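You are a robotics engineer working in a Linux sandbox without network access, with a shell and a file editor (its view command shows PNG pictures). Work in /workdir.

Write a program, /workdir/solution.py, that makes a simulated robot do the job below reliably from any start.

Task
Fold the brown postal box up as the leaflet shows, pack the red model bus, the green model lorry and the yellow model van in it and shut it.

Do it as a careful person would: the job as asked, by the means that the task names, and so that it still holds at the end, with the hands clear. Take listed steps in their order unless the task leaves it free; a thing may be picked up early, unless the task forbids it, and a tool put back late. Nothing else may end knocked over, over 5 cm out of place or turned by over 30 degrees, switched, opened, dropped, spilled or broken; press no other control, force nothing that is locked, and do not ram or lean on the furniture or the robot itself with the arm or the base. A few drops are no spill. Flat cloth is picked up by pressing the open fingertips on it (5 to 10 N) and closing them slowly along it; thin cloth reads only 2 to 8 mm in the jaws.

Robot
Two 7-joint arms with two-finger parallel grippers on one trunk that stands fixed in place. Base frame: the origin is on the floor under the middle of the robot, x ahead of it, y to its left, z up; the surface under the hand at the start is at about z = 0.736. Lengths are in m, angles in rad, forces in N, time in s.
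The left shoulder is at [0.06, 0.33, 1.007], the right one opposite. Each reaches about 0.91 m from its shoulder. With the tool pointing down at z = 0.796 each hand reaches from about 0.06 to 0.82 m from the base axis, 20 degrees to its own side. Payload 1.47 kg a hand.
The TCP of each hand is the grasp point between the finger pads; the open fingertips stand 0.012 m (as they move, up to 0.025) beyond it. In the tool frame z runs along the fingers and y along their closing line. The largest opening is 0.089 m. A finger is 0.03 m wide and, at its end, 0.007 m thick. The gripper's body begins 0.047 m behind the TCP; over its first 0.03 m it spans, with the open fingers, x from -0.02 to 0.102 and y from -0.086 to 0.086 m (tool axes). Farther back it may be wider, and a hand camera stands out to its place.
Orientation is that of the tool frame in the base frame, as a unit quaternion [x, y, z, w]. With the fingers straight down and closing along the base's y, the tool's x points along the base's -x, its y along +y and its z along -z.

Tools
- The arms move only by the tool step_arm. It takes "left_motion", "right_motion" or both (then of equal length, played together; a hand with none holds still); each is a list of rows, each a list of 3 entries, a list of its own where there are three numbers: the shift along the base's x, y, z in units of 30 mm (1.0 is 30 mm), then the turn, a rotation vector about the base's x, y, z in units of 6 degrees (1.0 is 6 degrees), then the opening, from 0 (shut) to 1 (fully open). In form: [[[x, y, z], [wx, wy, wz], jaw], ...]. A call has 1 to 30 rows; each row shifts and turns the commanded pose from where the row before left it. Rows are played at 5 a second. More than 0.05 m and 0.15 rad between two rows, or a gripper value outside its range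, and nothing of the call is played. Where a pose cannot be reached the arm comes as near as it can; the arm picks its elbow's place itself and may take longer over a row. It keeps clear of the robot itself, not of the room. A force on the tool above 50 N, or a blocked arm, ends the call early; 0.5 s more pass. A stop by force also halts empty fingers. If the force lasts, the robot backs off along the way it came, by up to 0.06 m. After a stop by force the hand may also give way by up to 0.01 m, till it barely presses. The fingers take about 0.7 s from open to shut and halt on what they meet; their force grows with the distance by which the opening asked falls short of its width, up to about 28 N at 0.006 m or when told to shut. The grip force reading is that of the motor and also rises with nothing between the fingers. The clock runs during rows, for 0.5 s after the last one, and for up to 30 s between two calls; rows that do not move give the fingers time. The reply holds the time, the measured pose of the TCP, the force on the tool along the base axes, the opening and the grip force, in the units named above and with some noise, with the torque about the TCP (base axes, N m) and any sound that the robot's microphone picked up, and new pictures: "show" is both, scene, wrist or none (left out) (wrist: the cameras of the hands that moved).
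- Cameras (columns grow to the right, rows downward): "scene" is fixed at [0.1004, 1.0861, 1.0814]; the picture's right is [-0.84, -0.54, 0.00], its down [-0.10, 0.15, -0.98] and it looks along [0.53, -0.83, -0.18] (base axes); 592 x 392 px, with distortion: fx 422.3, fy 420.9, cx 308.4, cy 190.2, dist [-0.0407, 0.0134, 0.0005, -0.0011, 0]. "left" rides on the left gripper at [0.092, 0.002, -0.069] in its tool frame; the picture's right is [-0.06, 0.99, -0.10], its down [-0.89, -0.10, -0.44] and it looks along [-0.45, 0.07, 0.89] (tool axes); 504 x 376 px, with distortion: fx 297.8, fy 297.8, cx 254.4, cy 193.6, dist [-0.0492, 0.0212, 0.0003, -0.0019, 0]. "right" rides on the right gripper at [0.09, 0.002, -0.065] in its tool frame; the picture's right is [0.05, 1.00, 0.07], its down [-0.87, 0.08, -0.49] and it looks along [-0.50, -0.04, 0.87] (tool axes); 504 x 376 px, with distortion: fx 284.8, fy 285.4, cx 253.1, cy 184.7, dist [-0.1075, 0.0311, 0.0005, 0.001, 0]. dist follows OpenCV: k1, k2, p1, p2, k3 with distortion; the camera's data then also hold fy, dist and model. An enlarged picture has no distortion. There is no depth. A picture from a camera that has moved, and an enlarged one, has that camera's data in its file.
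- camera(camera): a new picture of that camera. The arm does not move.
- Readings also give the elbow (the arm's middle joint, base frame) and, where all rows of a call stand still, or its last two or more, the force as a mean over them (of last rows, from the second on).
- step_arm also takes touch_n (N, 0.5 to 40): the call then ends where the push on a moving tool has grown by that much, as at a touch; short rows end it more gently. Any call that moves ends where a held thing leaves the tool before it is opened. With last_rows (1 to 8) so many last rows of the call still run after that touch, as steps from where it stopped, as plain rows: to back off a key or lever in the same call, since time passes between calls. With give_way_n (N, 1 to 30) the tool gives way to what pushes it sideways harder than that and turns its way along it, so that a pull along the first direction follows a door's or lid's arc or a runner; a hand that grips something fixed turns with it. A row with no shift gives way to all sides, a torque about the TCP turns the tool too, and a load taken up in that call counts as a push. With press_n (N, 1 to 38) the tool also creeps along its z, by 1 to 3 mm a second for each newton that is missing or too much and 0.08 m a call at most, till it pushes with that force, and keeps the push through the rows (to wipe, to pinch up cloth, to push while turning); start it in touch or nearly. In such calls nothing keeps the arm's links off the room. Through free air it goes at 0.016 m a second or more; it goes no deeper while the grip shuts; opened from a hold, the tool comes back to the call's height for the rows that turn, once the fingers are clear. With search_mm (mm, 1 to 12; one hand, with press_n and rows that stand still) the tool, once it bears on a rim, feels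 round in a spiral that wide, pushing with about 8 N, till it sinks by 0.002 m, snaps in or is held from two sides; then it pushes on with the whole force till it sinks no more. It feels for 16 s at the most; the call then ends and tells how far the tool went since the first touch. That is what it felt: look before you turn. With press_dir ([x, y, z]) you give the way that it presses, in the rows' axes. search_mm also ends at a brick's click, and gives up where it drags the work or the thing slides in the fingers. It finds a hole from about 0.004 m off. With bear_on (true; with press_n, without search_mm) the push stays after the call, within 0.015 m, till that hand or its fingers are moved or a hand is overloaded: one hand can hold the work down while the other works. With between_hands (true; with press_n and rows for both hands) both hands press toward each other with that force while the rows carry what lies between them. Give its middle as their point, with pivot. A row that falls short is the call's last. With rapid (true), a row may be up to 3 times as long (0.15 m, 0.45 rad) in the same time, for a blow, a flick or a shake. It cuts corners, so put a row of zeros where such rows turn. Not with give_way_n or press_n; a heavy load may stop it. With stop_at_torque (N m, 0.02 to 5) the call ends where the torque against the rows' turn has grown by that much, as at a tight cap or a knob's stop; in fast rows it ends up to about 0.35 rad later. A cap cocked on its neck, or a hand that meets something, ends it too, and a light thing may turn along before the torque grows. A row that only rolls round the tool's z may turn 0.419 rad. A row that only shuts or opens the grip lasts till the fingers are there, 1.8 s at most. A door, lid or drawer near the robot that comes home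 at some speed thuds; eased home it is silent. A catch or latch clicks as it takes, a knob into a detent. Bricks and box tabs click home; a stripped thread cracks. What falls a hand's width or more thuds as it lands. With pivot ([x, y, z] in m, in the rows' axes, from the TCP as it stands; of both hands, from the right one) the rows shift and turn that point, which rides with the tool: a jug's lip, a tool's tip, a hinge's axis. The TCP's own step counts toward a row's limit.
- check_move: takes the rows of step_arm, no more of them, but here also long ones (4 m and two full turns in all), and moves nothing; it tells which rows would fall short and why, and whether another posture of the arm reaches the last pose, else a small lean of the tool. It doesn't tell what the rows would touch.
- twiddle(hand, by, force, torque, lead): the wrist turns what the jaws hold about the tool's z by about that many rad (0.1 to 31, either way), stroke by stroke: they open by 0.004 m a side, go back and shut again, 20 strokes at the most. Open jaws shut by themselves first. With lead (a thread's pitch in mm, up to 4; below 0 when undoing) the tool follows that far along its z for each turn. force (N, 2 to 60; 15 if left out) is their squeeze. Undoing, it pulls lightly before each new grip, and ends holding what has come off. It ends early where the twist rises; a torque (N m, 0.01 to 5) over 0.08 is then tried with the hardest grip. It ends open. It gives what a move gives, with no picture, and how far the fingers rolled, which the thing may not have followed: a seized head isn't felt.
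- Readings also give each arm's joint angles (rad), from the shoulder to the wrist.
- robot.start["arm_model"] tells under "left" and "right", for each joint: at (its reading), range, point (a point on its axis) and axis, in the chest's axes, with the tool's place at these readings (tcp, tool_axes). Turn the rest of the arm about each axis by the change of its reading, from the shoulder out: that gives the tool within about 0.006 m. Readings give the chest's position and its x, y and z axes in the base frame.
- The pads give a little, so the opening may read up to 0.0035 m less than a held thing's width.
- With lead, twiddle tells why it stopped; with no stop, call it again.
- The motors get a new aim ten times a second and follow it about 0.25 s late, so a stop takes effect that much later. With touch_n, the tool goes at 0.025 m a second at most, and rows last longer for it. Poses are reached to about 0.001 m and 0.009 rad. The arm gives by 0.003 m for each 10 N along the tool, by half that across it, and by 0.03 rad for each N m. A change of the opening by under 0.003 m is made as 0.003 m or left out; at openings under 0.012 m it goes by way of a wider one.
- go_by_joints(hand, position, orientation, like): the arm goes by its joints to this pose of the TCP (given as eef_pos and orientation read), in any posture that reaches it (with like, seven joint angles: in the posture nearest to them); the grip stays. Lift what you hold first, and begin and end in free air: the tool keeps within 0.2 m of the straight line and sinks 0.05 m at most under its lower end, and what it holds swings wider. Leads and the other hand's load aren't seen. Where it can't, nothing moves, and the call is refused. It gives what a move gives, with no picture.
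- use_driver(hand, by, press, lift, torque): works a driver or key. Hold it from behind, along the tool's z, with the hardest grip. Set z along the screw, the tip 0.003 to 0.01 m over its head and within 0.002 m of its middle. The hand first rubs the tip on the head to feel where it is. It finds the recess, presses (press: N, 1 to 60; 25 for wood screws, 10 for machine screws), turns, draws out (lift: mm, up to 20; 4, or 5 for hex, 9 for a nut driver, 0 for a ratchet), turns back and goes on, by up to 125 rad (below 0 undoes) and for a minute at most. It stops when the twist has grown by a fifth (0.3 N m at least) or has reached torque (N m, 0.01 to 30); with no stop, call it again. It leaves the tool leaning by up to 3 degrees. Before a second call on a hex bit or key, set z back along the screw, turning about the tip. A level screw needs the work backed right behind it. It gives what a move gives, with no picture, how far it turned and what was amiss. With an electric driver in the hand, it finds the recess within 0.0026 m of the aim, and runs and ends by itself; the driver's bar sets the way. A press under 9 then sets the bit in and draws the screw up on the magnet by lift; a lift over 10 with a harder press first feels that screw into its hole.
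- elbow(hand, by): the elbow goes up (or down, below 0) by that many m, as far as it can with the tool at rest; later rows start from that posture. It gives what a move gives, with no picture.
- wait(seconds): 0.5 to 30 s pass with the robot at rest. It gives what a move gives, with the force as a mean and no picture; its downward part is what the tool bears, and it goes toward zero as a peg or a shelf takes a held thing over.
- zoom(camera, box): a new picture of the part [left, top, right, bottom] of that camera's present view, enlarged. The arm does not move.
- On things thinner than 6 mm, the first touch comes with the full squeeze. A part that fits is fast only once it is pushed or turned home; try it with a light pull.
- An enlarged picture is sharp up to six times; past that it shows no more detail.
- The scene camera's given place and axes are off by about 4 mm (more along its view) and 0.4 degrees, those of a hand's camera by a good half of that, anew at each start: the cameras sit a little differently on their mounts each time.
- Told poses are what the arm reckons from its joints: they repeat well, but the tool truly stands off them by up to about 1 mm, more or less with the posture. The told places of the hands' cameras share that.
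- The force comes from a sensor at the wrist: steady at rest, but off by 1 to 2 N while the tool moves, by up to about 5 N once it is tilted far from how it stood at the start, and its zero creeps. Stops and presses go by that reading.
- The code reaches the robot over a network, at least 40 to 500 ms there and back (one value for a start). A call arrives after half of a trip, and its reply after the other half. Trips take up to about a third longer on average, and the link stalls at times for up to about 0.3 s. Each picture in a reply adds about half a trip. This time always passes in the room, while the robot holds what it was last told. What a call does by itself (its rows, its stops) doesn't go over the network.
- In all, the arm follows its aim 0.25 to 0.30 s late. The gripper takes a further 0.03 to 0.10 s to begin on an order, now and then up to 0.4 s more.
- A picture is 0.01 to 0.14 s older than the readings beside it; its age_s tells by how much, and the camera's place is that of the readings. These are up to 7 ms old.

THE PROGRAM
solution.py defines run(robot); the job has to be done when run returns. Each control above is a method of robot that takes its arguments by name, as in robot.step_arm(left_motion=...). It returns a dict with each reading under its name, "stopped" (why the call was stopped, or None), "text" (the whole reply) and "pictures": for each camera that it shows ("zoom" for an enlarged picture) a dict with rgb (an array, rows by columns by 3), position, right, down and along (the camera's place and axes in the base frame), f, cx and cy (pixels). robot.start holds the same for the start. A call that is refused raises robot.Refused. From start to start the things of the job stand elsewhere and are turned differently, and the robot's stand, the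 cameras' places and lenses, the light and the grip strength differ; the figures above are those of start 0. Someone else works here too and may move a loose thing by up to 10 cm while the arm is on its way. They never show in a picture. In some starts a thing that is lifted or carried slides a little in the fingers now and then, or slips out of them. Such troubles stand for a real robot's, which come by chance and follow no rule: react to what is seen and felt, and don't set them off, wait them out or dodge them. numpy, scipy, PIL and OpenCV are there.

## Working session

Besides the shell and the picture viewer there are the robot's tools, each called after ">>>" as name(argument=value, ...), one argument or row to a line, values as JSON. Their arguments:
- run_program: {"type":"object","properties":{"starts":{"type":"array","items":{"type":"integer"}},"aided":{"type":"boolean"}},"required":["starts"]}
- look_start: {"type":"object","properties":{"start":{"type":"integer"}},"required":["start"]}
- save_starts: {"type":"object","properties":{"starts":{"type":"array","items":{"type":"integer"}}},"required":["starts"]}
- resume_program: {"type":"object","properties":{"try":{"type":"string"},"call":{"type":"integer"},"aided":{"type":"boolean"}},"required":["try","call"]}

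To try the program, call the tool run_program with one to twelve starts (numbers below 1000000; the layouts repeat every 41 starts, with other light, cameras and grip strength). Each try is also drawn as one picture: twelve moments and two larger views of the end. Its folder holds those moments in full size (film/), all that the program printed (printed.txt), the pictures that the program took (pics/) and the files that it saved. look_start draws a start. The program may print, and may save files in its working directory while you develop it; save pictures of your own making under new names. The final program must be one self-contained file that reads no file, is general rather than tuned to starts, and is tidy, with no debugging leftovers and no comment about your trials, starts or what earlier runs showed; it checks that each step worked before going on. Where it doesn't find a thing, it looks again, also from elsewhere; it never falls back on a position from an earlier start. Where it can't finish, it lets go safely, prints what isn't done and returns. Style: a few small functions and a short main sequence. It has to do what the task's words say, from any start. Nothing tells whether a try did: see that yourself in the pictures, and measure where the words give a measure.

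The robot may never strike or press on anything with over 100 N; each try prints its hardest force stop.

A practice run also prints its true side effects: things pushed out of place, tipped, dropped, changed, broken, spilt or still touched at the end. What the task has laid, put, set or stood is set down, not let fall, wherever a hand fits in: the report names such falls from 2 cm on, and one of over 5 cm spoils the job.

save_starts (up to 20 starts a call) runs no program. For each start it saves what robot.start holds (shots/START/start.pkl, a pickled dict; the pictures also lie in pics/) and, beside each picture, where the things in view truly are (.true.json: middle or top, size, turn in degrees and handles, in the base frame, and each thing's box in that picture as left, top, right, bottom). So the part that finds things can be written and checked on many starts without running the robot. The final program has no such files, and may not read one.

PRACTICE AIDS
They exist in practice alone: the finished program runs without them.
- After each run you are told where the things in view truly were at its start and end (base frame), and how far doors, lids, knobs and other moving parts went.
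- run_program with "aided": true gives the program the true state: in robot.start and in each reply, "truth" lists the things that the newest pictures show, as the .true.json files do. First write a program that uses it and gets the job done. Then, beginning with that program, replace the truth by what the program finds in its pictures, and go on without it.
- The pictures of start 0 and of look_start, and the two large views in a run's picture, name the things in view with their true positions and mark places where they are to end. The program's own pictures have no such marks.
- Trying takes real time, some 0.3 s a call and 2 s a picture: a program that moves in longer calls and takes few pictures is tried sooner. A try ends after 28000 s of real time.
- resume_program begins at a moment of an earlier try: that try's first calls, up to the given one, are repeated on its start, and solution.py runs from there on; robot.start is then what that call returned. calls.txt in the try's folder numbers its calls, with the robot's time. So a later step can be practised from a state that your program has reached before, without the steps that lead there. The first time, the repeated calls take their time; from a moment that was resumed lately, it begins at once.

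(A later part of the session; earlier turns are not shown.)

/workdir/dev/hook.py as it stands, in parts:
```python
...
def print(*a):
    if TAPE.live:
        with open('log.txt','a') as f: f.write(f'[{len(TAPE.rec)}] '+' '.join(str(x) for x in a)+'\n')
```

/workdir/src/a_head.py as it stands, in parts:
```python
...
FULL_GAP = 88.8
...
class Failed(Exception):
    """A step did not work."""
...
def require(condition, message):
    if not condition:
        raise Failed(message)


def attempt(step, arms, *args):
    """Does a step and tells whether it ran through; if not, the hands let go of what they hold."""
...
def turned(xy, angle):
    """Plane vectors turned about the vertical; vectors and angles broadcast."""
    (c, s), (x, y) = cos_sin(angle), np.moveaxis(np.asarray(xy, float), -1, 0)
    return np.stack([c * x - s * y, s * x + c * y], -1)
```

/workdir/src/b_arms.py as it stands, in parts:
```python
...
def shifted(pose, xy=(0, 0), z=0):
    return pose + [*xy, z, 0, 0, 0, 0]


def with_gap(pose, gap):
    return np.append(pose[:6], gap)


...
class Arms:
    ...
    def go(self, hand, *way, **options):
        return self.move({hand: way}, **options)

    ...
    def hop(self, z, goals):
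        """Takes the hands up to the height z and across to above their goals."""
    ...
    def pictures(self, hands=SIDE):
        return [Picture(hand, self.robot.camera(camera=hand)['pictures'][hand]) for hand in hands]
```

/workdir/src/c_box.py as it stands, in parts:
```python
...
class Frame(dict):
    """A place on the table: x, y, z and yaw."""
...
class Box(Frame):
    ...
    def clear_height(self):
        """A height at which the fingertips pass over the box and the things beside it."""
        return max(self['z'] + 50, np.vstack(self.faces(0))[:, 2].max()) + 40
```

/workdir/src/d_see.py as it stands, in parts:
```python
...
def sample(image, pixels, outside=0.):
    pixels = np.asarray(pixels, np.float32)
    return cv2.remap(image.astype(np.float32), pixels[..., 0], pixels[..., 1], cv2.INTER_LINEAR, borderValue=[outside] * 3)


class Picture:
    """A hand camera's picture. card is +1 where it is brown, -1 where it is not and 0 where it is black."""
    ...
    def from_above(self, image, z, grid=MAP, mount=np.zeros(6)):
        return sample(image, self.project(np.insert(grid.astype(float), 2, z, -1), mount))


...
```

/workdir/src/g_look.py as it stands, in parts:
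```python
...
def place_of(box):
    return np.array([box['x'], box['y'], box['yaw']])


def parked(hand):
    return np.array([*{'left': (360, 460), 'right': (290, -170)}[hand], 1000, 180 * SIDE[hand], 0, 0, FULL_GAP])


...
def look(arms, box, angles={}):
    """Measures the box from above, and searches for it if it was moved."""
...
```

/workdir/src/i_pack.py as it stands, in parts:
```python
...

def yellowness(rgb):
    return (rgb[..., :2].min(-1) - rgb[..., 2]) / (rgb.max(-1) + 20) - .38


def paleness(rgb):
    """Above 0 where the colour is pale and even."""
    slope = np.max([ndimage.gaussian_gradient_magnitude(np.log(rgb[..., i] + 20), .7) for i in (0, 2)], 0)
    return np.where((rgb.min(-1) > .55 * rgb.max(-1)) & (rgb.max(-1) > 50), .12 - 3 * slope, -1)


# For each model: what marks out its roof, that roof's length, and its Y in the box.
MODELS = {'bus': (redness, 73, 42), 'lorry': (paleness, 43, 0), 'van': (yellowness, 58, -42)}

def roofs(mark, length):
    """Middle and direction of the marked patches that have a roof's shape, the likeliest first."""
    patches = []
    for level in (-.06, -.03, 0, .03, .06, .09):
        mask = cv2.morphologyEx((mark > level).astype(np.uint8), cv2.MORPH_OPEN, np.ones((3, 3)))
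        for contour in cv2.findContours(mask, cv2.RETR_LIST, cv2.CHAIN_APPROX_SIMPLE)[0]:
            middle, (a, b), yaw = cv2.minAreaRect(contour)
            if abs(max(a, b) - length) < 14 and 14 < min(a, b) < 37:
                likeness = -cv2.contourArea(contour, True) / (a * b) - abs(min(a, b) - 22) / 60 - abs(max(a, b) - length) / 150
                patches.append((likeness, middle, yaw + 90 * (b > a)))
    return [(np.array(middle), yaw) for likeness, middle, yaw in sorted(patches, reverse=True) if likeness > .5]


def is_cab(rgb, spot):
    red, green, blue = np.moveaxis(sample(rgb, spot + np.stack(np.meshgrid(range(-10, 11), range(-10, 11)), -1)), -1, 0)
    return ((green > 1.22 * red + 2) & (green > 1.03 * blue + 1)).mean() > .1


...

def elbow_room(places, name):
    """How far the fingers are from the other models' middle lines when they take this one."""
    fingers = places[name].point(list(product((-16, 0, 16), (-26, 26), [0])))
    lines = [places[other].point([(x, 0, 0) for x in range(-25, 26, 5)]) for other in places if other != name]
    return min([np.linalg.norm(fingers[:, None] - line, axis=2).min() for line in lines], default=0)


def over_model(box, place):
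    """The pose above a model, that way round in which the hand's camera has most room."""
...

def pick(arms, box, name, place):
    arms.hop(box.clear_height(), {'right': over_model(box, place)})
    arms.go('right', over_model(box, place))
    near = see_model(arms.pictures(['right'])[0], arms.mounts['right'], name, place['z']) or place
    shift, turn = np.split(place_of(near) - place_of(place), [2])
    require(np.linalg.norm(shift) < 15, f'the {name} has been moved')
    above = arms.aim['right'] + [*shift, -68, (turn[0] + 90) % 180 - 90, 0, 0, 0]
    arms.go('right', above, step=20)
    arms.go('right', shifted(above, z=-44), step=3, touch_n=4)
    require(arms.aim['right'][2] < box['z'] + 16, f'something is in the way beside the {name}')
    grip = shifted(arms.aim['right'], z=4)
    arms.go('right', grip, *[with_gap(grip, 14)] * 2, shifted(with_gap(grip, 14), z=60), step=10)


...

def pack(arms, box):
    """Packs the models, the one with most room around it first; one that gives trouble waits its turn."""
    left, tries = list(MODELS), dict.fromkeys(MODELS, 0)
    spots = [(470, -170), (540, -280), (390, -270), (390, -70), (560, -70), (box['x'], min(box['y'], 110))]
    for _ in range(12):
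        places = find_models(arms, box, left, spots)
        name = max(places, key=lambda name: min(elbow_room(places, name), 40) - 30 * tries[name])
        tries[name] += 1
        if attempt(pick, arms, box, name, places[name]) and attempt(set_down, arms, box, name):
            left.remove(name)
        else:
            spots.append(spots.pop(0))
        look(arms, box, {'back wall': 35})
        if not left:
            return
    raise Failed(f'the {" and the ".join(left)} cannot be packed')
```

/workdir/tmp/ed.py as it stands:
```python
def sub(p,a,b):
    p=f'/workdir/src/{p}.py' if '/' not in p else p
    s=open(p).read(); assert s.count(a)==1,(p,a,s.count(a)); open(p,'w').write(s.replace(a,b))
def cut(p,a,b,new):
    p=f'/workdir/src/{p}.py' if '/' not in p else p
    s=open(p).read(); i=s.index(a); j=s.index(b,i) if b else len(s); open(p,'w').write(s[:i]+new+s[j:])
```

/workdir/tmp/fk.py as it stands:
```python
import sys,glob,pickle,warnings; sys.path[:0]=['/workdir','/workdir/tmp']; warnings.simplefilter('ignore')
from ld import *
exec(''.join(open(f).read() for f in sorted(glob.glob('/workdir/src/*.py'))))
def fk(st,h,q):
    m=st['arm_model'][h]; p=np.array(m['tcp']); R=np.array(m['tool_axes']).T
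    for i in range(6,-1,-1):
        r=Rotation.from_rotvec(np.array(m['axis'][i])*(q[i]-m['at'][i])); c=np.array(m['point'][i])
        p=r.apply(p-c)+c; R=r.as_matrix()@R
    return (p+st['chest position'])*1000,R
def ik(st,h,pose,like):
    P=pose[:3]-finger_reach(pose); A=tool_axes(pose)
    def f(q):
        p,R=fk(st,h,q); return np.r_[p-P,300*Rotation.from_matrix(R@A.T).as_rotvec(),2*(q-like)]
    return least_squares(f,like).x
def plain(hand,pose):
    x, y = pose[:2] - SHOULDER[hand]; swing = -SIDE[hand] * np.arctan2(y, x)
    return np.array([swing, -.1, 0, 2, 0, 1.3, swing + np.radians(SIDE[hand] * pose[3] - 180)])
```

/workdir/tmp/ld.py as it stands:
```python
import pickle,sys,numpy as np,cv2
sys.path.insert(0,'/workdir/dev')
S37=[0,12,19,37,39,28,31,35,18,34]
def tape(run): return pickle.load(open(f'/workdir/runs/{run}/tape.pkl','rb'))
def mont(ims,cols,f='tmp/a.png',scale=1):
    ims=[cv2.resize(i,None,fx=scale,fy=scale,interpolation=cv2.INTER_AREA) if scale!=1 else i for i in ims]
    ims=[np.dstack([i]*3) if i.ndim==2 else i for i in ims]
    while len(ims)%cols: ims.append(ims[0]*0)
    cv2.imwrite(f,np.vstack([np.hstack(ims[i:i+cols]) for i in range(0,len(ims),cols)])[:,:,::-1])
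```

View /workdir/tmp/a.png

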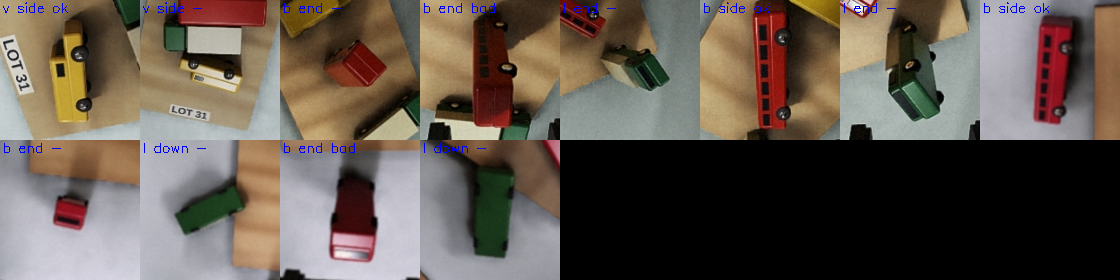

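```bash
cd /workdir && python3 - <<'E'
import sys; sys.path.insert(0,'tmp')
from ed import *
sub('i_pack',"def yellowness(rgb):",'''def greenness(rgb):
    red, green, blue = np.moveaxis(rgb, -1, 0)
    return (green - np.maximum(1.22 * red + 2, 1.03 * blue + 1)) / (green / 2 + 10)


def yellowness(rgb):''')
cut('i_pack',"# For each model:","def roofs",'''# For each model: what marks out its colour, its length, and its Y in the box.
MODELS = {'bus': (redness, 73, 42), 'lorry': (greenness, 66, 0), 'van': (yellowness, 58, -42)}


''')
sub('i_pack',"def roofs(mark, length):","def roofs(mark, length, slack=14):")
sub('i_pack',"abs(max(a, b) - length) < 14 and","abs(max(a, b) - length) < slack and")
cut('i_pack',"def is_cab","def elbow_room",'''def lorries(rgb, bodies):
    """Middle and direction of each pale body together with a green cab at its end."""
    square = np.stack(np.meshgrid(range(-10, 11), range(-10, 11)), -1)
    return [(middle + turned((11 * end, 0), yaw), yaw) for (middle, yaw), end in product(bodies, (1, -1))
            if (greenness(sample(rgb, middle + turned((34 * end, 0), yaw) + square)) > 0).mean() > .1]


def see_model(picture, mount, name, z, slack=14):
    """The place of a model that stands at the height z, or None. Its length may look off by slack."""
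    corner = picture.eye[:2] - 230
    rgb = picture.from_above(picture.rgb, z + 22, corner + np.stack(np.meshgrid(range(460), range(460)), -1), mount)
    unseen = ndimage.binary_dilation(rgb.max(2) == 0, iterations=4)  # A patch that is cut off merges with this.
    colour, length, _ = MODELS[name]
    found = lorries(rgb, roofs(np.where(unseen, 1, paleness(rgb)), 43)) if name == 'lorry' else []
    for middle, yaw in found or roofs(np.where(unseen, 1, colour(rgb)), length, slack):
        return Frame(zip('xy', corner + middle), z=z, yaw=yaw)


def find_models(arms, box, names, spots):
    """Looks down from one spot after another until all these models are seen. Returns those that were."""
    places, glimpses = {}, {}
    for x, y in spots:
        y = max(y, min([-150, *(place['y'] for place in places.values())]))  # Farther right is only free over a model.
        view = np.array([x, y, box['z'] + 200, -180, -20, 0, FULL_GAP])
        arms.hop(box.clear_height(), {'left': parked('left'), 'right': view})
        picture, = arms.pictures(['right'])
        for name, (seen, slack) in product(names, ((places, 14), (glimpses, 55))):
            if place := see_model(picture, arms.mounts['right'], name, box['z'] + 9, slack):
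                seen.setdefault(name, place)
        if len(places) == len(names):
            break
    require(places or glimpses, f'the {" and the ".join(names)} cannot be found')
    return glimpses | places


''')
sub('i_pack',"def pick(arms",'''def lay_flat(arms, box, place):
    """Strokes the fingertips over a model, which tips it if it has come to stand on end."""
    above = with_gap(over_model(box, place), 14)
    stroke = turned((55, 0), (place['yaw'] + 90) % 180 - 90)
    arms.hop(box.clear_height(), {'right': shifted(above, -stroke)})
    arms.go('right', shifted(above, -stroke, -52), shifted(above, stroke, -52), step=5, touch_n=4)


def lies_in(box, place):
    return (abs(turned((place_of(place) - place_of(box))[:2], -box['yaw'])) < (65, 82)).all()


def pick(arms''')
cut('i_pack',"def pack(","    raise Failed(f'the {\" and the \".join(left)} cannot be packed')",'''def pack(arms, box):
    """Packs the models: first one that has slipped into the box, else the least tried with most room around it."""
    def urgency(name):
        return lies_in(box, places[name]), min(elbow_room(places, name), 40) - 30 * tries[name]

    left, tries = list(MODELS), dict.fromkeys(MODELS, 0)
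    spots = [(390, -150), (490, -300), (320, -300), (490, -70), (330, -70), (max(box['x'] - 60, 330), box['y'])]
    for _ in range(14):
        places = find_models(arms, box, left, spots)
        name = max(places, key=urgency)
        if tries[name]:
            attempt(lay_flat, arms, box, places[name])
        tries[name] += 1
        packed = attempt(pick, arms, box, name, places[name]) and attempt(set_down, arms, box, name)
        if packed or lies_in(box, places[name]) and tries[name] > 3:
            left.remove(name)
        else:
            spots.append(spots.pop(0))
        look(arms, box, {'back wall': 35})
        if not left:
            return
''')
E
python3 --version; python3 tmp/t12.py; cat > tmp/t13.py <<'E'
exec(open('/workdir/tmp/fk.py').read())
from collections import Counter
C=Counter()
for d in sorted(sum([glob.glob(f'/workdir/runs/{a}_start*') for a in sys.argv[1:]],[])):
    st,rec=tape(d.split('/')[-1]); z0=[t for t in st['truth'] if t['name']=='brown postal box'][0]['centre'][2]*1000-1.5
    for i,(n,k,r) in enumerate(rec):
        if n!='camera' or not('find_m' in r['where'] or '048' in d and rec[i-1][2]['right_width']>.08): continue
        p=Picture('right',r['pictures']['right']); T={t['name'].split()[-1]:np.array(t.get('centre',[0,0,0]))*1000 for t in r['truth']}
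        for n,sl in product(MODELS,(14,55)):
            s=see_model(p,np.zeros(6),n,z0+9,sl); e=np.linalg.norm(place_of(s)[:2]-T.get(n,np.zeros(3))[:2]) if s else None
            C[n,sl,None if e is None else e<20]+=1
            if s and e>20: print(d[-11:],i+1,n,sl,round(e),place_of(s).round())
            elif n in T and T[n][2]-z0>30 and sl==55: print('end',n,e and round(e),end='; ')
print(C)
E
python3 tmp/t13.py 047 048 | cut -c1-600
```

```text
Python 3.13.15
bus/end/F/-=2 bus/end/F/ok=1 bus/end/N/bad=2 bus/side/F/ok=3 bus/side/N/ok=2 bus/up/F/ok=36 bus/up/N/ok=17 lorry/down/F/ok=2 lorry/down/N/ok=2 lorry/end/F/-=1 lorry/end/N/-=1 lorry/up/F/-=2 lorry/up/F/ok=30 lorry/up/N/ok=21 van/side/F/-=1 van/side/F/ok=3 van/side/N/ok=3 van/up/F/ok=22 van/up/N/ok=19
047_start11 321 lorry 55 22 [ 482. -227.  169.]
end lorry None; end lorry None; end lorry None; end lorry None; end lorry None; end lorry 15; end lorry None; end lorry None; end lorry 4; end lorry None; end lorry None; end lorry 15; 047_start30 269 lorry 55 24 [ 359. -137.   90.]
end bus None; end bus 16; end bus 11; end lorry None; 048_start14 226 lorry 55 22 [ 445. -278.   40.]
end lorry None; end bus 4; end bus 8; end bus 8; Counter({('bus', 55, np.True_): 94, ('bus', 14, np.True_): 89, ('lorry', 55, np.True_): 74, ('van', 14, None): 71, ('lorry', 14, np.True_): 71, ('van', 55, np.True_): 69, ('van', 55, None): 67, ('lorry', 14, None): 65, ('van', 14, np.True_): 65, ('lorry', 55, None): 59, ('bus', 14, None): 47, ('bus', 55, None): 42, ('lorry', 55, np.False_): 3})
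```

```bash
cd /workdir && python3 - <<'E'
import sys; sys.path.insert(0,'tmp')
from ed import *
sub('i_pack',"def find_models(arms, box, names, spots):","def find_models(arms, box, names, spots, earlier):")
sub('i_pack',"""        y = max(y, min([-150, *(place['y'] for place in places.values())]))  # Farther right is only free over a model.
""","""        # Far to the right there is only known to be room where a model has been seen.
        y = max(y, min([-150] + [place['y'] for place in [*earlier, *places.values()]]))
""")
sub('i_pack',"left, tries = list(MODELS), dict.fromkeys(MODELS, 0)","left, tries, earlier = list(MODELS), dict.fromkeys(MODELS, 0), []")
sub('i_pack',"""        places = find_models(arms, box, left, spots)
""","""        places = find_models(arms, box, left, spots, earlier)
        earlier += places.values()
""")
sub('i_pack',"np.linalg.norm(shift) < 15","np.linalg.norm(shift) < 30")
E
./mk2 0 && echo built
```

```text
built
```

>>> run_program(
  starts=[1,3,22,29,31,32,33,34,36,37,38,39],
  aided=true,
)

```text
start 1: the program ran to its end; ended at 908 s after 363 calls; force stops 0; side effects: none; picture: runs/049_start1/film.png
truly, at the start (base frame, m): brown postal box middle [0.415, 0.256, 0.749], turned -71.0 degrees; red model bus middle [0.52, 0.014, 0.766], turned 96.0 degrees; brown postal box inside top [0.416, 0.256, 0.75], turned -71.0 degrees; green model lorry middle [0.457, -0.015, 0.766], turned 43.0 degrees; yellow model van middle [0.395, 0.018, 0.767], turned -97.0 degrees; model board middle [0.45, 0.0, 0.751], turned -92.0 degrees; brown postal box right front ear middle [0.36, 0.118, 0.749], turned to -0.0 degrees (shut 90.0, open 0.0); brown postal box left side middle [0.378, 0.362, 0.749],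 turned to -0.0 degrees (shut 90.0, open 0.0); brown postal box right side middle [0.452, 0.15, 0.749], turned to -0.0 degrees (shut 90.0, open 0.0); brown postal box left back ear middle [0.469, 0.393, 0.749], turned to 0.0 degrees (shut 90.0, open 0.0); brown postal box back wall middle [0.507, 0.288, 0.749], turned to -0.0 degrees (shut 90.0, open 0.0); brown postal box left front ear middle [0.286, 0.329, 0.749], turned to -0.0 degrees (shut 90.0, open 0.0); brown postal box front wall middle [0.323, 0.224, 0.749], turned to -0.0 degrees (shut 90.0, open 0.0); brown postal box left lid wing middle [0.563, 0.415, 0.749], turned to 0.0 degrees (shut 90.0, open 0.0); brown postal box lid middle [0.593, 0.318, 0.749], turned to 0.0 degrees (shut 90.0, open 0.0); brown postal box right back ear middle [0.543, 0.182, 0.749], turned to 0.0 degrees (shut 90.0, open 0.0)
truly, at the end (base frame, m): brown postal box middle [0.447, 0.21, 0.749], turned -98.0 degrees; brown postal box lid middle [0.454, 0.209, 0.799], turned to 92.9 degrees (shut 90.0, open 0.0); brown postal box left lid wing middle [0.463, 0.288, 0.78], turned to 97.2 degrees (shut 90.0, open 0.0); brown postal box left side middle [0.459, 0.296, 0.774], turned to 89.7 degrees (shut 90.0, open 0.0); brown postal box wall top middle [0.379, 0.22, 0.8], turned to 85.1 degrees (shut 90.0, open 0.0); brown postal box back wall middle [0.519, 0.199, 0.774], turned to 87.6 degrees (shut 90.0, open 0.0); brown postal box right lid wing middle [0.44, 0.131, 0.78], turned to 97.2 degrees (shut 90.0, open 0.0); brown postal box right side middle [0.435, 0.124, 0.774], turned to 89.5 degrees (shut 90.0, open 0.0); brown postal box lid flap middle [0.387, 0.218, 0.777], turned to 86.8 degrees (shut 90.0, open 0.0);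 brown postal box right back ear middle [0.507, 0.143, 0.774], turned to 89.4 degrees (shut 90.0, open 0.0); model board middle [0.45, 0.0, 0.751], turned -92.0 degrees; brown postal box inner wall middle [0.383, 0.219, 0.775], turned to 94.1 degrees (shut 90.0, open 0.0); brown postal box front wall middle [0.376, 0.22, 0.774], turned to 89.5 degrees (shut 90.0, open 0.0)
truly, parts that move: brown postal box right front ear turns from 90 (shut) to 0 (open) degrees: -0 at the start, -41 to 159.3 on the way, 89.6 at the end; brown postal box left side turns from 90 (shut) to 0 (open) degrees: -0 at the start, -0 to 148.2 on the way, 89.7 at the end; brown postal box right side turns from 90 (shut) to 0 (open) degrees: -0 at the start, -0 to 150 on the way, 89.5 at the end; brown postal box left back ear turns from 90 (shut) to 0 (open) degrees: 0 at the start, -33.7 to 160.2 on the way, 89.4 at the end; brown postal box back wall turns from 90 (shut) to 0 (open) degrees: -0 at the start, -0.1 to 90.5 on the way, 87.6 at the end; brown postal box left front ear turns from 90 (shut) to 0 (open) degrees: -0 at the start, -33.7 to 158.5 on the way, 89.6 at the end; brown postal box front wall turns from 90 (shut) to 0 (open) degrees: -0 at the start, -0 to 90.6 on the way, 89.5 at the end; brown postal box left lid wing turns from 90 (shut) to 0 (open) degrees: 0 at the start, 0 to 165.8 on the way, 97.2 at the end

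start 3: the program ran to its end; ended at 966 s after 374 calls; force stops 0; side effects: none; picture: runs/049_start3/film.png
truly, at the start (base frame, m): brown postal box middle [0.434, 0.306, 0.738], turned 31.0 degrees; red model bus middle [0.365, -0.087, 0.756], turned 135.0 degrees; brown postal box inside top [0.434, 0.307, 0.739], turned 31.0 degrees; green model lorry middle [0.44, -0.045, 0.757], turned -26.0 degrees; yellow model van middle [0.474, -0.003, 0.757], turned -170.0 degrees; brown postal box right side middle [0.53, 0.364, 0.738], turned to -0.0 degrees (shut 90.0, open 0.0); brown postal box back wall middle [0.384, 0.389, 0.738], turned to -0.0 degrees (shut 90.0, open 0.0); brown postal box front wall middle [0.485, 0.222, 0.738], turned to -0.0 degrees (shut 90.0, open 0.0); brown postal box right back ear middle [0.48, 0.446, 0.738], turned to 0.0 degrees (shut 90.0, open 0.0); brown postal box right front ear middle [0.581, 0.28, 0.738], turned to -0.0 degrees (shut 90.0, open 0.0); brown postal box wall top middle [0.5, 0.198, 0.738], turned to -0.0 degrees (shut 90.0, open 0.0); brown postal box left side middle [0.339, 0.247, 0.738], turned to -0.0 degrees (shut 90.0, open 0.0); model board middle [0.429, -0.04, 0.741], turned 129.0 degrees; brown postal box inner wall middle [0.515, 0.173, 0.738], turned to -0.0 degrees (shut 90.0, open 0.0); brown postal box left back ear middle [0.289, 0.33, 0.738], turned to 0.0 degrees (shut 90.0, open 0.0); brown postal box left front ear middle [0.389, 0.164, 0.738], turned to -0.0 degrees (shut 90.0, open 0.0)
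truly, at the end (base frame, m): brown postal box middle [0.354, 0.173, 0.738], turned -69.0 degrees; brown postal box left back ear middle [0.397, 0.252, 0.763], turned to 89.4 degrees (shut 90.0, open 0.0); brown postal box lid middle [0.36, 0.176, 0.79], turned to 91.7 degrees (shut 90.0, open 0.0); brown postal box right lid wing middle [0.386, 0.101, 0.771], turned to 97.8 degrees (shut 90.0, open 0.0); brown postal box right side middle [0.385, 0.092, 0.763], turned to 89.4 degrees (shut 90.0, open 0.0); brown postal box back wall middle [0.421, 0.2, 0.763], turned to 87.5 degrees (shut 90.0, open 0.0); brown postal box left lid wing middle [0.329, 0.249, 0.771], turned to 98.2 degrees (shut 90.0, open 0.0); brown postal box left side middle [0.322, 0.254, 0.763], turned to 89.6 degrees (shut 90.0, open 0.0); model board middle [0.429, -0.04, 0.741], turned 129.0 degrees; brown postal box wall top middle [0.29, 0.149, 0.789], turned to 85.9 degrees (shut 90.0, open 0.0); brown postal box lid flap middle [0.297, 0.152, 0.769], turned to 87.9 degrees (shut 90.0, open 0.0); brown postal box inner wall middle [0.293, 0.15, 0.764], turned to 93.2 degrees (shut 90.0, open 0.0); brown postal box front wall middle [0.286, 0.148, 0.763], turned to 89.4 degrees (shut 90.0, open 0.0)
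truly, parts that move: brown postal box right side turns from 90 (shut) to 0 (open) degrees: -0 at the start, -0 to 149.8 on the way, 89.4 at the end; brown postal box back wall turns from 90 (shut) to 0 (open) degrees: -0 at the start, -0.1 to 90.5 on the way, 87.5 at the end; brown postal box front wall turns from 90 (shut) to 0 (open) degrees: -0 at the start, -0 to 90.6 on the way, 89.4 at the end; brown postal box right back ear turns from 90 (shut) to 0 (open) degrees: 0 at the start, -40.3 to 158.8 on the way, 89.4 at the end; brown postal box right front ear turns from 90 (shut) to 0 (open) degrees: -0 at the start, -40.3 to 159.3 on the way, 89.6 at the end; brown postal box wall top turns from 90 (shut) to 0 (open) degrees: -0 at the start, -1.8 to 86.8 on the way, 85.9 at the end; brown postal box left side turns from 90 (shut) to 0 (open) degrees: -0 at the start, -0 to 147.1 on the way, 89.6 at the end; brown postal box inner wall turns from 90 (shut) to 0 (open) degrees: -0 at the start, -0 to 144.8 on the way, 93.2 at the end

start 22: the program ran to its end; ended at 824 s after 380 calls; force stops 0; side effects: none; picture: runs/049_start22/film.png
truly, at the start (base frame, m): brown postal box middle [0.403, 0.198, 0.75], turned 9.0 degrees; red model bus middle [0.39, -0.12, 0.769], turned 138.0 degrees; brown postal box inside top [0.403, 0.199, 0.752], turned 9.0 degrees; green model lorry middle [0.453, -0.111, 0.769], turned -79.0 degrees; yellow model van middle [0.365, -0.166, 0.77], turned 111.0 degrees; model board middle [0.404, -0.14, 0.754], turned -44.0 degrees; brown postal box inner wall middle [0.428, 0.045, 0.75], turned to -0.0 degrees (shut 90.0, open 0.0); brown postal box wall top middle [0.424, 0.073, 0.75], turned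 to -0.0 degrees (shut 90.0, open 0.0); brown postal box back wall middle [0.387, 0.294, 0.75], turned to -0.0 degrees (shut 90.0, open 0.0); brown postal box right side middle [0.514, 0.216, 0.75], turned to -0.0 degrees (shut 90.0, open 0.0); brown postal box front wall middle [0.419, 0.102, 0.75], turned to -0.0 degrees (shut 90.0, open 0.0); brown postal box left side middle [0.292, 0.179, 0.75], turned to -0.0 degrees (shut 90.0, open 0.0); brown postal box right back ear middle [0.498, 0.312, 0.75], turned to 0.0 degrees (shut 90.0, open 0.0); brown postal box right front ear middle [0.529, 0.12, 0.75], turned to -0.0 degrees (shut 90.0, open 0.0); brown postal box left front ear middle [0.308, 0.083, 0.75], turned to -0.0 degrees (shut 90.0, open 0.0); brown postal box left back ear middle [0.277, 0.275, 0.75], turned to 0.0 degrees (shut 90.0, open 0.0)
truly, at the end (base frame, m): brown postal box right lid wing middle [0.394, 0.044, 0.783], turned to 98.4 degrees (shut 90.0, open 0.0); brown postal box left lid wing middle [0.396, 0.203, 0.783], turned to 97.0 degrees (shut 90.0, open 0.0); brown postal box right side middle [0.39, 0.037, 0.776], turned to 89.4 degrees (shut 90.0, open 0.0); brown postal box left side middle [0.392, 0.21, 0.776], turned to 89.4 degrees (shut 90.0, open 0.0); brown postal box lid middle [0.398, 0.124, 0.802], turned to 91.5 degrees (shut 90.0, open 0.0); brown postal box back wall middle [0.464, 0.123, 0.776], turned to 87.5 degrees (shut 90.0, open 0.0); brown postal box wall top middle [0.322, 0.124, 0.802], turned to 86.2 degrees (shut 90.0, open 0.0); brown postal box lid flap middle [0.331, 0.124, 0.783], turned to 88.1 degrees (shut 90.0, open 0.0); brown postal box inner wall middle [0.326, 0.124, 0.777], turned to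 93.0 degrees (shut 90.0, open 0.0); brown postal box front wall middle [0.319, 0.124, 0.776], turned to 89.4 degrees (shut 90.0, open 0.0); model board middle [0.404, -0.14, 0.754], turned -44.0 degrees; small yellow t-shirt middle [0.489, 0.631, 0.779], its own corners (two of the hem, then the upper outer ends) [[0.435, 0.614, 0.75], [0.446, 0.676, 0.75], [0.469, 0.726, 0.75], [0.533, 0.614, 0.75]], the middle of its top edge [0.476, 0.682, 0.782], 21% lying open
truly, parts that move: brown postal box inner wall turns from 90 (shut) to 0 (open) degrees: -0 at the start, -0 to 142.1 on the way, 93 at the end; brown postal box wall top turns from 90 (shut) to 0 (open) degrees: -0 at the start, -1.8 to 87.5 on the way, 86.2 at the end; brown postal box back wall turns from 90 (shut) to 0 (open) degrees: -0 at the start, -0.7 to 90.5 on the way, 87.5 at the end; brown postal box right side turns from 90 (shut) to 0 (open) degrees: -0 at the start, -0 to 151.8 on the way, 89.4 at the end; brown postal box front wall turns from 90 (shut) to 0 (open) degrees: -0 at the start, -0 to 90.6 on the way, 89.4 at the end; brown postal box left side turns from 90 (shut) to 0 (open) degrees: -0 at the start, -0 to 147.9 on the way, 89.4 at the end; brown postal box right back ear turns from 90 (shut) to 0 (open) degrees: 0 at the start, -48.1 to 158.6 on the way, 89.4 at the end; brown postal box right front ear turns from 90 (shut) to 0 (open) degrees: -0 at the start, -48.2 to 159.1 on the way, 89.6 at the end

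start 29: the program ran to its end; ended at 930 s after 389 calls; force stops 0; side effects: none; picture: runs/049_start29/film.png
truly, at the start (base frame, m): brown postal box middle [0.437, 0.216, 0.733], turned -89.0 degrees; red model bus middle [0.379, -0.11, 0.752], turned -100.0 degrees; brown postal box inside top [0.439, 0.216, 0.734], turned -89.0 degrees; green model lorry middle [0.45, -0.128, 0.752], turned 63.0 degrees; yellow model van middle [0.333, -0.073, 0.752], turned -106.0 degrees; brown postal box left side middle [0.435, 0.328, 0.733], turned to -0.0 degrees (shut 90.0, open 0.0); brown postal box back wall middle [0.534, 0.218, 0.733], turned to -0.0 degrees (shut 90.0, open 0.0); brown postal box left back ear middle [0.532, 0.33, 0.733], turned to 0.0 degrees (shut 90.0, open 0.0); model board middle [0.38, -0.091, 0.736], turned -119.0 degrees; brown postal box front wall middle [0.34, 0.214, 0.733], turned to -0.0 degrees (shut 90.0, open 0.0); brown postal box left front ear middle [0.337, 0.326, 0.733], turned to -0.0 degrees (shut 90.0, open 0.0); brown postal box wall top middle [0.311, 0.214, 0.733], turned to -0.0 degrees (shut 90.0, open 0.0); brown postal box right side middle [0.439, 0.104, 0.733], turned to -0.0 degrees (shut 90.0, open 0.0); brown postal box lid middle [0.626, 0.219, 0.733], turned to 0.0 degrees (shut 90.0, open 0.0); brown postal box right back ear middle [0.536, 0.106, 0.733], turned to 0.0 degrees (shut 90.0, open 0.0); brown postal box inner wall middle [0.282, 0.213, 0.733], turned to -0.0 degrees (shut 90.0, open 0.0)
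truly, at the end (base frame, m): brown postal box right lid wing middle [0.428, 0.074, 0.766], turned to 95.9 degrees (shut 90.0, open 0.0); brown postal box left lid wing middle [0.427, 0.234, 0.766], turned to 95.6 degrees (shut 90.0, open 0.0); brown postal box right side middle [0.424, 0.067, 0.758], turned to 89.4 degrees (shut 90.0, open 0.0); brown postal box left side middle [0.424, 0.241, 0.758], turned to 89.4 degrees (shut 90.0, open 0.0); brown postal box lid middle [0.431, 0.154, 0.785], turned to 91.2 degrees (shut 90.0, open 0.0); brown postal box back wall middle [0.497, 0.154, 0.758], turned to 87.4 degrees (shut 90.0, open 0.0); brown postal box wall top middle [0.355, 0.154, 0.784], turned to 86.0 degrees (shut 90.0, open 0.0); brown postal box lid flap middle [0.364, 0.154, 0.766], turned to 88.3 degrees (shut 90.0, open 0.0); brown postal box inner wall middle [0.359, 0.154, 0.759], turned to 93.1 degrees (shut 90.0, open 0.0); brown postal box front wall middle [0.352, 0.154, 0.758], turned to 89.4 degrees (shut 90.0, open 0.0); model board middle [0.38, -0.091, 0.736], turned -119.0 degrees; postal box leaflet middle [0.7, 0.61, 0.864], turned -83.0 degrees
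truly, parts that move: brown postal box left side turns from 90 (shut) to 0 (open) degrees: -0 at the start, -0 to 147.2 on the way, 89.4 at the end; brown postal box back wall turns from 90 (shut) to 0 (open) degrees: -0 at the start, -0.3 to 90.5 on the way, 87.4 at the end; brown postal box left back ear turns from 90 (shut) to 0 (open) degrees: 0 at the start, -29.1 to 159.4 on the way, 89.4 at the end; brown postal box front wall turns from 90 (shut) to 0 (open) degrees: -0 at the start, -0 to 90.6 on the way, 89.4 at the end; brown postal box left front ear turns from 90 (shut) to 0 (open) degrees: -0 at the start, -29.1 to 157.8 on the way, 89.6 at the end; brown postal box wall top turns from 90 (shut) to 0 (open) degrees: -0 at the start, -0.4 to 87.2 on the way, 86 at the end; brown postal box right side turns from 90 (shut) to 0 (open) degrees: -0 at the start, -0 to 149.3 on the way, 89.4 at the end; brown postal box lid turns from 90 (shut) to 0 (open) degrees: 0 at the start, -0.7 to 91.4 on the way, 91.2 at the end

start 31: the program ran to its end; ended at 946 s after 390 calls; force stops 0; side effects: none; picture: runs/049_start31/film.png
truly, at the start (base frame, m): brown postal box middle [0.387, 0.222, 0.75], turned -4.0 degrees; red model bus middle [0.453, -0.161, 0.768], turned -2.0 degrees; brown postal box inside top [0.387, 0.223, 0.752], turned -4.0 degrees; green model lorry middle [0.413, -0.102, 0.768], turned -111.0 degrees; yellow model van middle [0.376, -0.067, 0.768], turned 91.0 degrees; model board middle [0.405, -0.114, 0.753], turned -134.0 degrees; brown postal box right side middle [0.499, 0.215, 0.75], turned to -0.0 degrees (shut 90.0, open 0.0); brown postal box front wall middle [0.381, 0.124, 0.75], turned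 to -0.0 degrees (shut 90.0, open 0.0); brown postal box wall top middle [0.379, 0.096, 0.75], turned to -0.0 degrees (shut 90.0, open 0.0); brown postal box right front ear middle [0.493, 0.117, 0.75], turned to -0.0 degrees (shut 90.0, open 0.0); brown postal box back wall middle [0.393, 0.319, 0.75], turned to -0.0 degrees (shut 90.0, open 0.0); brown postal box right back ear middle [0.505, 0.311, 0.75], turned to 0.0 degrees (shut 90.0, open 0.0); brown postal box inner wall middle [0.377, 0.067, 0.75], turned to -0.0 degrees (shut 90.0, open 0.0); brown postal box lid middle [0.399, 0.41, 0.75], turned to 0.0 degrees (shut 90.0, open 0.0); brown postal box right lid wing middle [0.5, 0.407, 0.75], turned to 0.0 degrees (shut 90.0, open 0.0); brown postal box left lid wing middle [0.298, 0.42, 0.75], turned to 0.0 degrees (shut 90.0, open 0.0)
truly, at the end (base frame, m): brown postal box left lid wing middle [0.429, 0.235, 0.782], turned to 96.9 degrees (shut 90.0, open 0.0); brown postal box right lid wing middle [0.429, 0.075, 0.782], turned to 94.5 degrees (shut 90.0, open 0.0); brown postal box left side middle [0.425, 0.242, 0.776], turned to 89.6 degrees (shut 90.0, open 0.0); brown postal box right side middle [0.425, 0.068, 0.776], turned to 89.5 degrees (shut 90.0, open 0.0); brown postal box lid middle [0.432, 0.155, 0.802], turned to 92.2 degrees (shut 90.0, open 0.0); brown postal box back wall middle [0.498, 0.155, 0.776], turned to 87.5 degrees (shut 90.0, open 0.0); brown postal box wall top middle [0.357, 0.155, 0.801], turned to 85.7 degrees (shut 90.0, open 0.0); brown postal box lid flap middle [0.365, 0.155, 0.781], turned to 87.5 degrees (shut 90.0, open 0.0); brown postal box inner wall middle [0.36, 0.155, 0.777], turned to 93.4 degrees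 (shut 90.0, open 0.0); brown postal box front wall middle [0.353, 0.155, 0.776], turned to 89.4 degrees (shut 90.0, open 0.0); model board middle [0.405, -0.114, 0.753], turned -135.0 degrees; postal box leaflet middle [0.751, 0.573, 0.881], turned -87.0 degrees
truly, parts that move: brown postal box right side turns from 90 (shut) to 0 (open) degrees: -0 at the start, -0 to 151.6 on the way, 89.5 at the end; brown postal box front wall turns from 90 (shut) to 0 (open) degrees: -0 at the start, -0 to 90.6 on the way, 89.4 at the end; brown postal box wall top turns from 90 (shut) to 0 (open) degrees: -0 at the start, -1.8 to 87.1 on the way, 85.7 at the end; brown postal box right front ear turns from 90 (shut) to 0 (open) degrees: -0 at the start, -47.5 to 159 on the way, 89.6 at the end; brown postal box back wall turns from 90 (shut) to 0 (open) degrees: -0 at the start, -0.1 to 90.5 on the way, 87.5 at the end; brown postal box right back ear turns from 90 (shut) to 0 (open) degrees: 0 at the start, -47.4 to 158.9 on the way, 89.4 at the end; brown postal box inner wall turns from 90 (shut) to 0 (open) degrees: -0 at the start, -0 to 146.3 on the way, 93.4 at the end; brown postal box lid turns from 90 (shut) to 0 (open) degrees: 0 at the start, 0 to 92.2 on the way, 92.2 at the end

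start 32: the program ran to its end; ended at 1277 s after 497 calls; force stops 0; side effects: none; picture: runs/049_start32/film.png
truly, at the start (base frame, m): brown postal box middle [0.431, 0.184, 0.751], turned 0.0 degrees; red model bus middle [0.384, -0.111, 0.768], turned 38.0 degrees; brown postal box inside top [0.431, 0.186, 0.753], turned 0.0 degrees; green model lorry middle [0.434, -0.126, 0.769], turned 34.0 degrees; yellow model van middle [0.455, -0.189, 0.77], turned -54.0 degrees; brown postal box back wall middle [0.431, 0.282, 0.751], turned to -0.0 degrees (shut 90.0, open 0.0); brown postal box right back ear middle [0.543, 0.281, 0.751], turned to 0.0 degrees (shut 90.0, open 0.0); brown postal box lid middle [0.431, 0.374, 0.751], turned to 0.0 degrees (shut 90.0, open 0.0); brown postal box right lid wing middle [0.532, 0.377, 0.751], turned to 0.0 degrees (shut 90.0, open 0.0); brown postal box right side middle [0.543, 0.185, 0.751], turned to -0.0 degrees (shut 90.0, open 0.0); brown postal box left back ear middle [0.319, 0.281, 0.751], turned to 0.0 degrees (shut 90.0, open 0.0); brown postal box left lid wing middle [0.329, 0.377, 0.751], turned to 0.0 degrees (shut 90.0, open 0.0); brown postal box left side middle [0.319, 0.184, 0.751], turned to -0.0 degrees (shut 90.0, open 0.0); brown postal box lid flap middle [0.431, 0.461, 0.751], turned to 0.0 degrees (shut 90.0, open 0.0); brown postal box front wall middle [0.431, 0.087, 0.751], turned to -0.0 degrees (shut 90.0, open 0.0); brown postal box right front ear middle [0.543, 0.087, 0.751], turned to -0.0 degrees (shut 90.0, open 0.0)
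truly, at the end (base frame, m): brown postal box right lid wing middle [0.373, 0.035, 0.784], turned to 96.8 degrees (shut 90.0, open 0.0); brown postal box left lid wing middle [0.371, 0.194, 0.784], turned to 97.4 degrees (shut 90.0, open 0.0); brown postal box right side middle [0.369, 0.028, 0.777], turned to 89.5 degrees (shut 90.0, open 0.0); brown postal box left side middle [0.367, 0.201, 0.777], turned to 89.5 degrees (shut 90.0, open 0.0); brown postal box lid middle [0.375, 0.115, 0.803], turned to 92.0 degrees (shut 90.0, open 0.0); brown postal box back wall middle [0.441, 0.116, 0.777], turned to 87.5 degrees (shut 90.0, open 0.0); brown postal box wall top middle [0.299, 0.114, 0.803], turned to 85.5 degrees (shut 90.0, open 0.0); brown postal box lid flap middle [0.308, 0.114, 0.783], turned to 87.7 degrees (shut 90.0, open 0.0); brown postal box inner wall middle [0.303, 0.114, 0.778], turned to 93.7 degrees (shut 90.0, open 0.0); model board middle [0.431, -0.14, 0.754], turned 42.0 degrees; brown postal box front wall middle [0.296, 0.114, 0.777], turned to 89.4 degrees (shut 90.0, open 0.0)
truly, parts that move: brown postal box back wall turns from 90 (shut) to 0 (open) degrees: -0 at the start, -0.1 to 90.5 on the way, 87.5 at the end; brown postal box right back ear turns from 90 (shut) to 0 (open) degrees: 0 at the start, -45.9 to 159.8 on the way, 89.4 at the end; brown postal box lid turns from 90 (shut) to 0 (open) degrees: 0 at the start, -0.7 to 92 on the way, 92 at the end; brown postal box right lid wing turns from 90 (shut) to 0 (open) degrees: 0 at the start, 0 to 164.7 on the way, 96.8 at the end; brown postal box right side turns from 90 (shut) to 0 (open) degrees: -0 at the start, -0 to 151.2 on the way, 89.5 at the end; brown postal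 box left back ear turns from 90 (shut) to 0 (open) degrees: 0 at the start, -35.4 to 159.4 on the way, 89.4 at the end; brown postal box left lid wing turns from 90 (shut) to 0 (open) degrees: 0 at the start, 0 to 166 on the way, 97.4 at the end; brown postal box left side turns from 90 (shut) to 0 (open) degrees: -0 at the start, -0 to 148.6 on the way, 89.5 at the end

start 33: the program ran to its end; ended at 867 s after 346 calls; force stops 0; side effects: none; picture: runs/049_start33/film.png
truly, at the start (base frame, m): brown postal box middle [0.466, 0.03, 0.745], turned -64.0 degrees; red model bus middle [0.445, -0.317, 0.763], turned -79.0 degrees; brown postal box inside top [0.468, 0.031, 0.746], turned -64.0 degrees; green model lorry middle [0.495, -0.357, 0.764], turned -110.0 degrees; yellow model van middle [0.38, -0.276, 0.763], turned 96.0 degrees; light tent light switch middle [0.463, -0.549, 0.847], turned to -10.0 degrees (shut -10.0, open 10.0); brown postal box front wall middle [0.379, -0.013, 0.745], turned to -0.0 degrees (shut 90.0, open 0.0); brown postal box back wall middle [0.554, 0.073, 0.745], turned to -0.0 degrees (shut 90.0, open 0.0); brown postal box left side middle [0.417, 0.131, 0.745], turned to -0.0 degrees (shut 90.0, open 0.0); brown postal box right side middle [0.515, -0.071, 0.745], turned to -0.0 degrees (shut 90.0, open 0.0); brown postal box wall top middle [0.353, -0.025, 0.745], turned to -0.0 degrees (shut 90.0, open 0.0); brown postal box left front ear middle [0.33, 0.088, 0.745], turned to -0.0 degrees (shut 90.0, open 0.0); brown postal box left back ear middle [0.504, 0.173, 0.745], turned to 0.0 degrees (shut 90.0, open 0.0); brown postal box inner wall middle [0.327, -0.038, 0.745], turned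 to -0.0 degrees (shut 90.0, open 0.0); brown postal box right front ear middle [0.428, -0.113, 0.745], turned to -0.0 degrees (shut 90.0, open 0.0); brown postal box right back ear middle [0.602, -0.028, 0.745], turned to 0.0 degrees (shut 90.0, open 0.0)
truly, at the end (base frame, m): brown postal box left lid wing middle [0.356, 0.158, 0.777], turned to 100.5 degrees (shut 90.0, open 0.0); brown postal box right lid wing middle [0.356, 0.0, 0.777], turned to 96.5 degrees (shut 90.0, open 0.0); brown postal box left back ear middle [0.421, 0.137, 0.771], turned to 89.4 degrees (shut 90.0, open 0.0); brown postal box right back ear middle [0.42, 0.021, 0.771], turned to 89.4 degrees (shut 90.0, open 0.0); brown postal box left side middle [0.352, 0.166, 0.77], turned to 89.5 degrees (shut 90.0, open 0.0); brown postal box right side middle [0.352, -0.007, 0.77], turned to 89.5 degrees (shut 90.0, open 0.0); brown postal box lid middle [0.359, 0.08, 0.796], turned to 92.2 degrees (shut 90.0, open 0.0); brown postal box back wall middle [0.425, 0.079, 0.77], turned to 87.5 degrees (shut 90.0, open 0.0); brown postal box wall top middle [0.284, 0.08, 0.796], turned to 86.3 degrees (shut 90.0, open 0.0); brown postal box lid flap middle [0.292, 0.08, 0.775], turned to 87.5 degrees (shut 90.0, open 0.0); brown postal box inner wall middle [0.287, 0.08, 0.771], turned to 92.9 degrees (shut 90.0, open 0.0); brown postal box front wall middle [0.28, 0.08, 0.77], turned to 89.4 degrees (shut 90.0, open 0.0); model board middle [0.44, -0.314, 0.747], turned -123.0 degrees; small yellow t-shirt middle [0.639, 0.493, 0.773], its own corners (two of the hem, then the upper outer ends) [[0.584, 0.481, 0.745], [0.602, 0.543, 0.745], [0.63, 0.589, 0.744], [0.682, 0.471, 0.744]], the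 middle of its top edge [0.632, 0.545, 0.776], 21% lying open
truly, parts that move: light tent light switch turns from -10 (shut) to 10 (open) degrees: -10 at the start, -10 to -10 on the way, -10 at the end; brown postal box front wall turns from 90 (shut) to 0 (open) degrees: -0 at the start, -0 to 90.6 on the way, 89.4 at the end; brown postal box back wall turns from 90 (shut) to 0 (open) degrees: -0 at the start, -0.3 to 90.5 on the way, 87.5 at the end; brown postal box left side turns from 90 (shut) to 0 (open) degrees: -0 at the start, -0 to 151.7 on the way, 89.5 at the end; brown postal box right side turns from 90 (shut) to 0 (open) degrees: -0 at the start, -0 to 146.7 on the way, 89.5 at the end; brown postal box wall top turns from 90 (shut) to 0 (open) degrees: -0 at the start, -0.3 to 87.4 on the way, 86.3 at the end; brown postal box left front ear turns from 90 (shut) to 0 (open) degrees: -0 at the start, -47.9 to 157.8 on the way, 89.6 at the end; brown postal box left back ear turns from 90 (shut) to 0 (open) degrees: 0 at the start, -47.9 to 159.8 on the way, 89.4 at the end

start 34: the program ran to its end; ended at 1084 s after 429 calls; force stops 0; side effects: none; picture: runs/049_start34/film.png
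truly, at the start (base frame, m): brown postal box middle [0.533, 0.051, 0.735], turned 44.0 degrees; red model bus middle [0.455, -0.2, 0.755], turned -7.0 degrees; brown postal box inside top [0.531, 0.052, 0.736], turned 44.0 degrees; green model lorry middle [0.477, -0.276, 0.753], turned -154.0 degrees; yellow model van middle [0.398, -0.142, 0.755], turned -166.0 degrees; brown postal box back wall middle [0.465, 0.12, 0.735], turned to -0.0 degrees (shut 90.0, open 0.0); brown postal box left back ear middle [0.385, 0.042, 0.735], turned to 0.0 degrees (shut 90.0, open 0.0); brown postal box left side middle [0.452, -0.028, 0.735], turned to -0.0 degrees (shut 90.0, open 0.0); brown postal box lid middle [0.4, 0.186, 0.735], turned to 0.0 degrees (shut 90.0, open 0.0); brown postal box left lid wing middle [0.326, 0.118, 0.735], turned to 0.0 degrees (shut 90.0, open 0.0); brown postal box right back ear middle [0.545, 0.198, 0.735], turned to 0.0 degrees (shut 90.0, open 0.0); light tent light switch middle [0.557, -0.533, 0.836], turned to -10.0 degrees (shut -10.0, open 10.0); brown postal box right side middle [0.613, 0.129, 0.735], turned to -0.0 degrees (shut 90.0, open 0.0); brown postal box right lid wing middle [0.471, 0.259, 0.735], turned to 0.0 degrees (shut 90.0, open 0.0); brown postal box front wall middle [0.601, -0.019, 0.735], turned to -0.0 degrees (shut 90.0, open 0.0); brown postal box left front ear middle [0.521, -0.097, 0.735], turned to -0.0 degrees (shut 90.0, open 0.0)
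truly, at the end (base frame, m): brown postal box right lid wing middle [0.38, 0.011, 0.767], turned to 98.0 degrees (shut 90.0, open 0.0); brown postal box left lid wing middle [0.38, 0.17, 0.767], turned to 97.4 degrees (shut 90.0, open 0.0); brown postal box right side middle [0.376, 0.004, 0.76], turned to 89.5 degrees (shut 90.0, open 0.0); brown postal box left side middle [0.376, 0.177, 0.76], turned to 89.9 degrees (shut 90.0, open 0.0); brown postal box lid middle [0.383, 0.09, 0.786], turned to 92.2 degrees (shut 90.0, open 0.0); brown postal box back wall middle [0.449, 0.09, 0.76], turned to 87.5 degrees (shut 90.0, open 0.0); brown postal box wall top middle [0.308, 0.09, 0.786], turned to 85.8 degrees (shut 90.0, open 0.0); brown postal box lid flap middle [0.316, 0.09, 0.765], turned to 87.4 degrees (shut 90.0, open 0.0); brown postal box inner wall middle [0.312, 0.09, 0.761], turned to 93.4 degrees (shut 90.0, open 0.0); brown postal box front wall middle [0.304, 0.09, 0.76], turned to 89.5 degrees (shut 90.0, open 0.0); model board middle [0.445, -0.204, 0.738], turned -154.0 degrees; small yellow t-shirt middle [0.523, 0.581, 0.763], its own corners (two of the hem, then the upper outer ends) [[0.471, 0.559, 0.735], [0.477, 0.623, 0.734], [0.495, 0.674, 0.734], [0.57, 0.569, 0.734]], the middle of its top edge [0.506, 0.631, 0.766], 21% lying open
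truly, parts that move: brown postal box back wall turns from 90 (shut) to 0 (open) degrees: -0 at the start, -0.1 to 90.5 on the way, 87.5 at the end; brown postal box left back ear turns from 90 (shut) to 0 (open) degrees: 0 at the start, -39 to 162.3 on the way, 89.5 at the end; brown postal box left side turns from 90 (shut) to 0 (open) degrees: -0 at the start, -0 to 149.5 on the way, 89.9 at the end; brown postal box lid turns from 90 (shut) to 0 (open) degrees: 0 at the start, -0.7 to 92.5 on the way, 92.2 at the end; brown postal box left lid wing turns from 90 (shut) to 0 (open) degrees: 0 at the start, 0 to 166.1 on the way, 97.4 at the end; brown postal box right back ear turns from 90 (shut) to 0 (open) degrees: 0 at the start, -35.6 to 162 on the way, 89.4 at the end; light tent light switch turns from -10 (shut) to 10 (open) degrees: -10 at the start, -10 to -10 on the way, -10 at the end; brown postal box right side turns from 90 (shut) to 0 (open) degrees: -0 at the start, -0 to 148.7 on the way, 89.5 at the end

start 36: the program ran to its end; ended at 864 s after 377 calls; force stops 0; side effects: none; picture: runs/049_start36/film.png
truly, at the start (base frame, m): brown postal box middle [0.586, 0.148, 0.744], turned 35.0 degrees; red model bus middle [0.6, -0.135, 0.761], turned 46.0 degrees; brown postal box inside top [0.585, 0.149, 0.745], turned 35.0 degrees; green model lorry middle [0.535, -0.179, 0.761], turned 81.0 degrees; yellow model van middle [0.66, -0.141, 0.761], turned 87.0 degrees; brown postal box lid middle [0.478, 0.303, 0.744], turned to 0.0 degrees (shut 90.0, open 0.0); brown postal box left lid wing middle [0.393, 0.248, 0.744], turned to 0.0 degrees (shut 90.0, open 0.0); brown postal box back wall middle [0.53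, 0.228, 0.744], turned to -0.0 degrees (shut 90.0, open 0.0); brown postal box left back ear middle [0.439, 0.164, 0.744], turned to 0.0 degrees (shut 90.0, open 0.0); brown postal box lid flap middle [0.428, 0.375, 0.744], turned to 0.0 degrees (shut 90.0, open 0.0); brown postal box right lid wing middle [0.56, 0.364, 0.744], turned to 0.0 degrees (shut 90.0, open 0.0); brown postal box left side middle [0.494, 0.084, 0.744], turned to -0.0 degrees (shut 90.0, open 0.0); brown postal box right back ear middle [0.623, 0.291, 0.744], turned to 0.0 degrees (shut 90.0, open 0.0); brown postal box right side middle [0.678, 0.212, 0.744], turned to -0.0 degrees (shut 90.0, open 0.0); brown postal box front wall middle [0.641, 0.068, 0.744], turned to -0.0 degrees (shut 90.0, open 0.0); brown postal box left front ear middle [0.549, 0.004, 0.744], turned to -0.0 degrees (shut 90.0, open 0.0)
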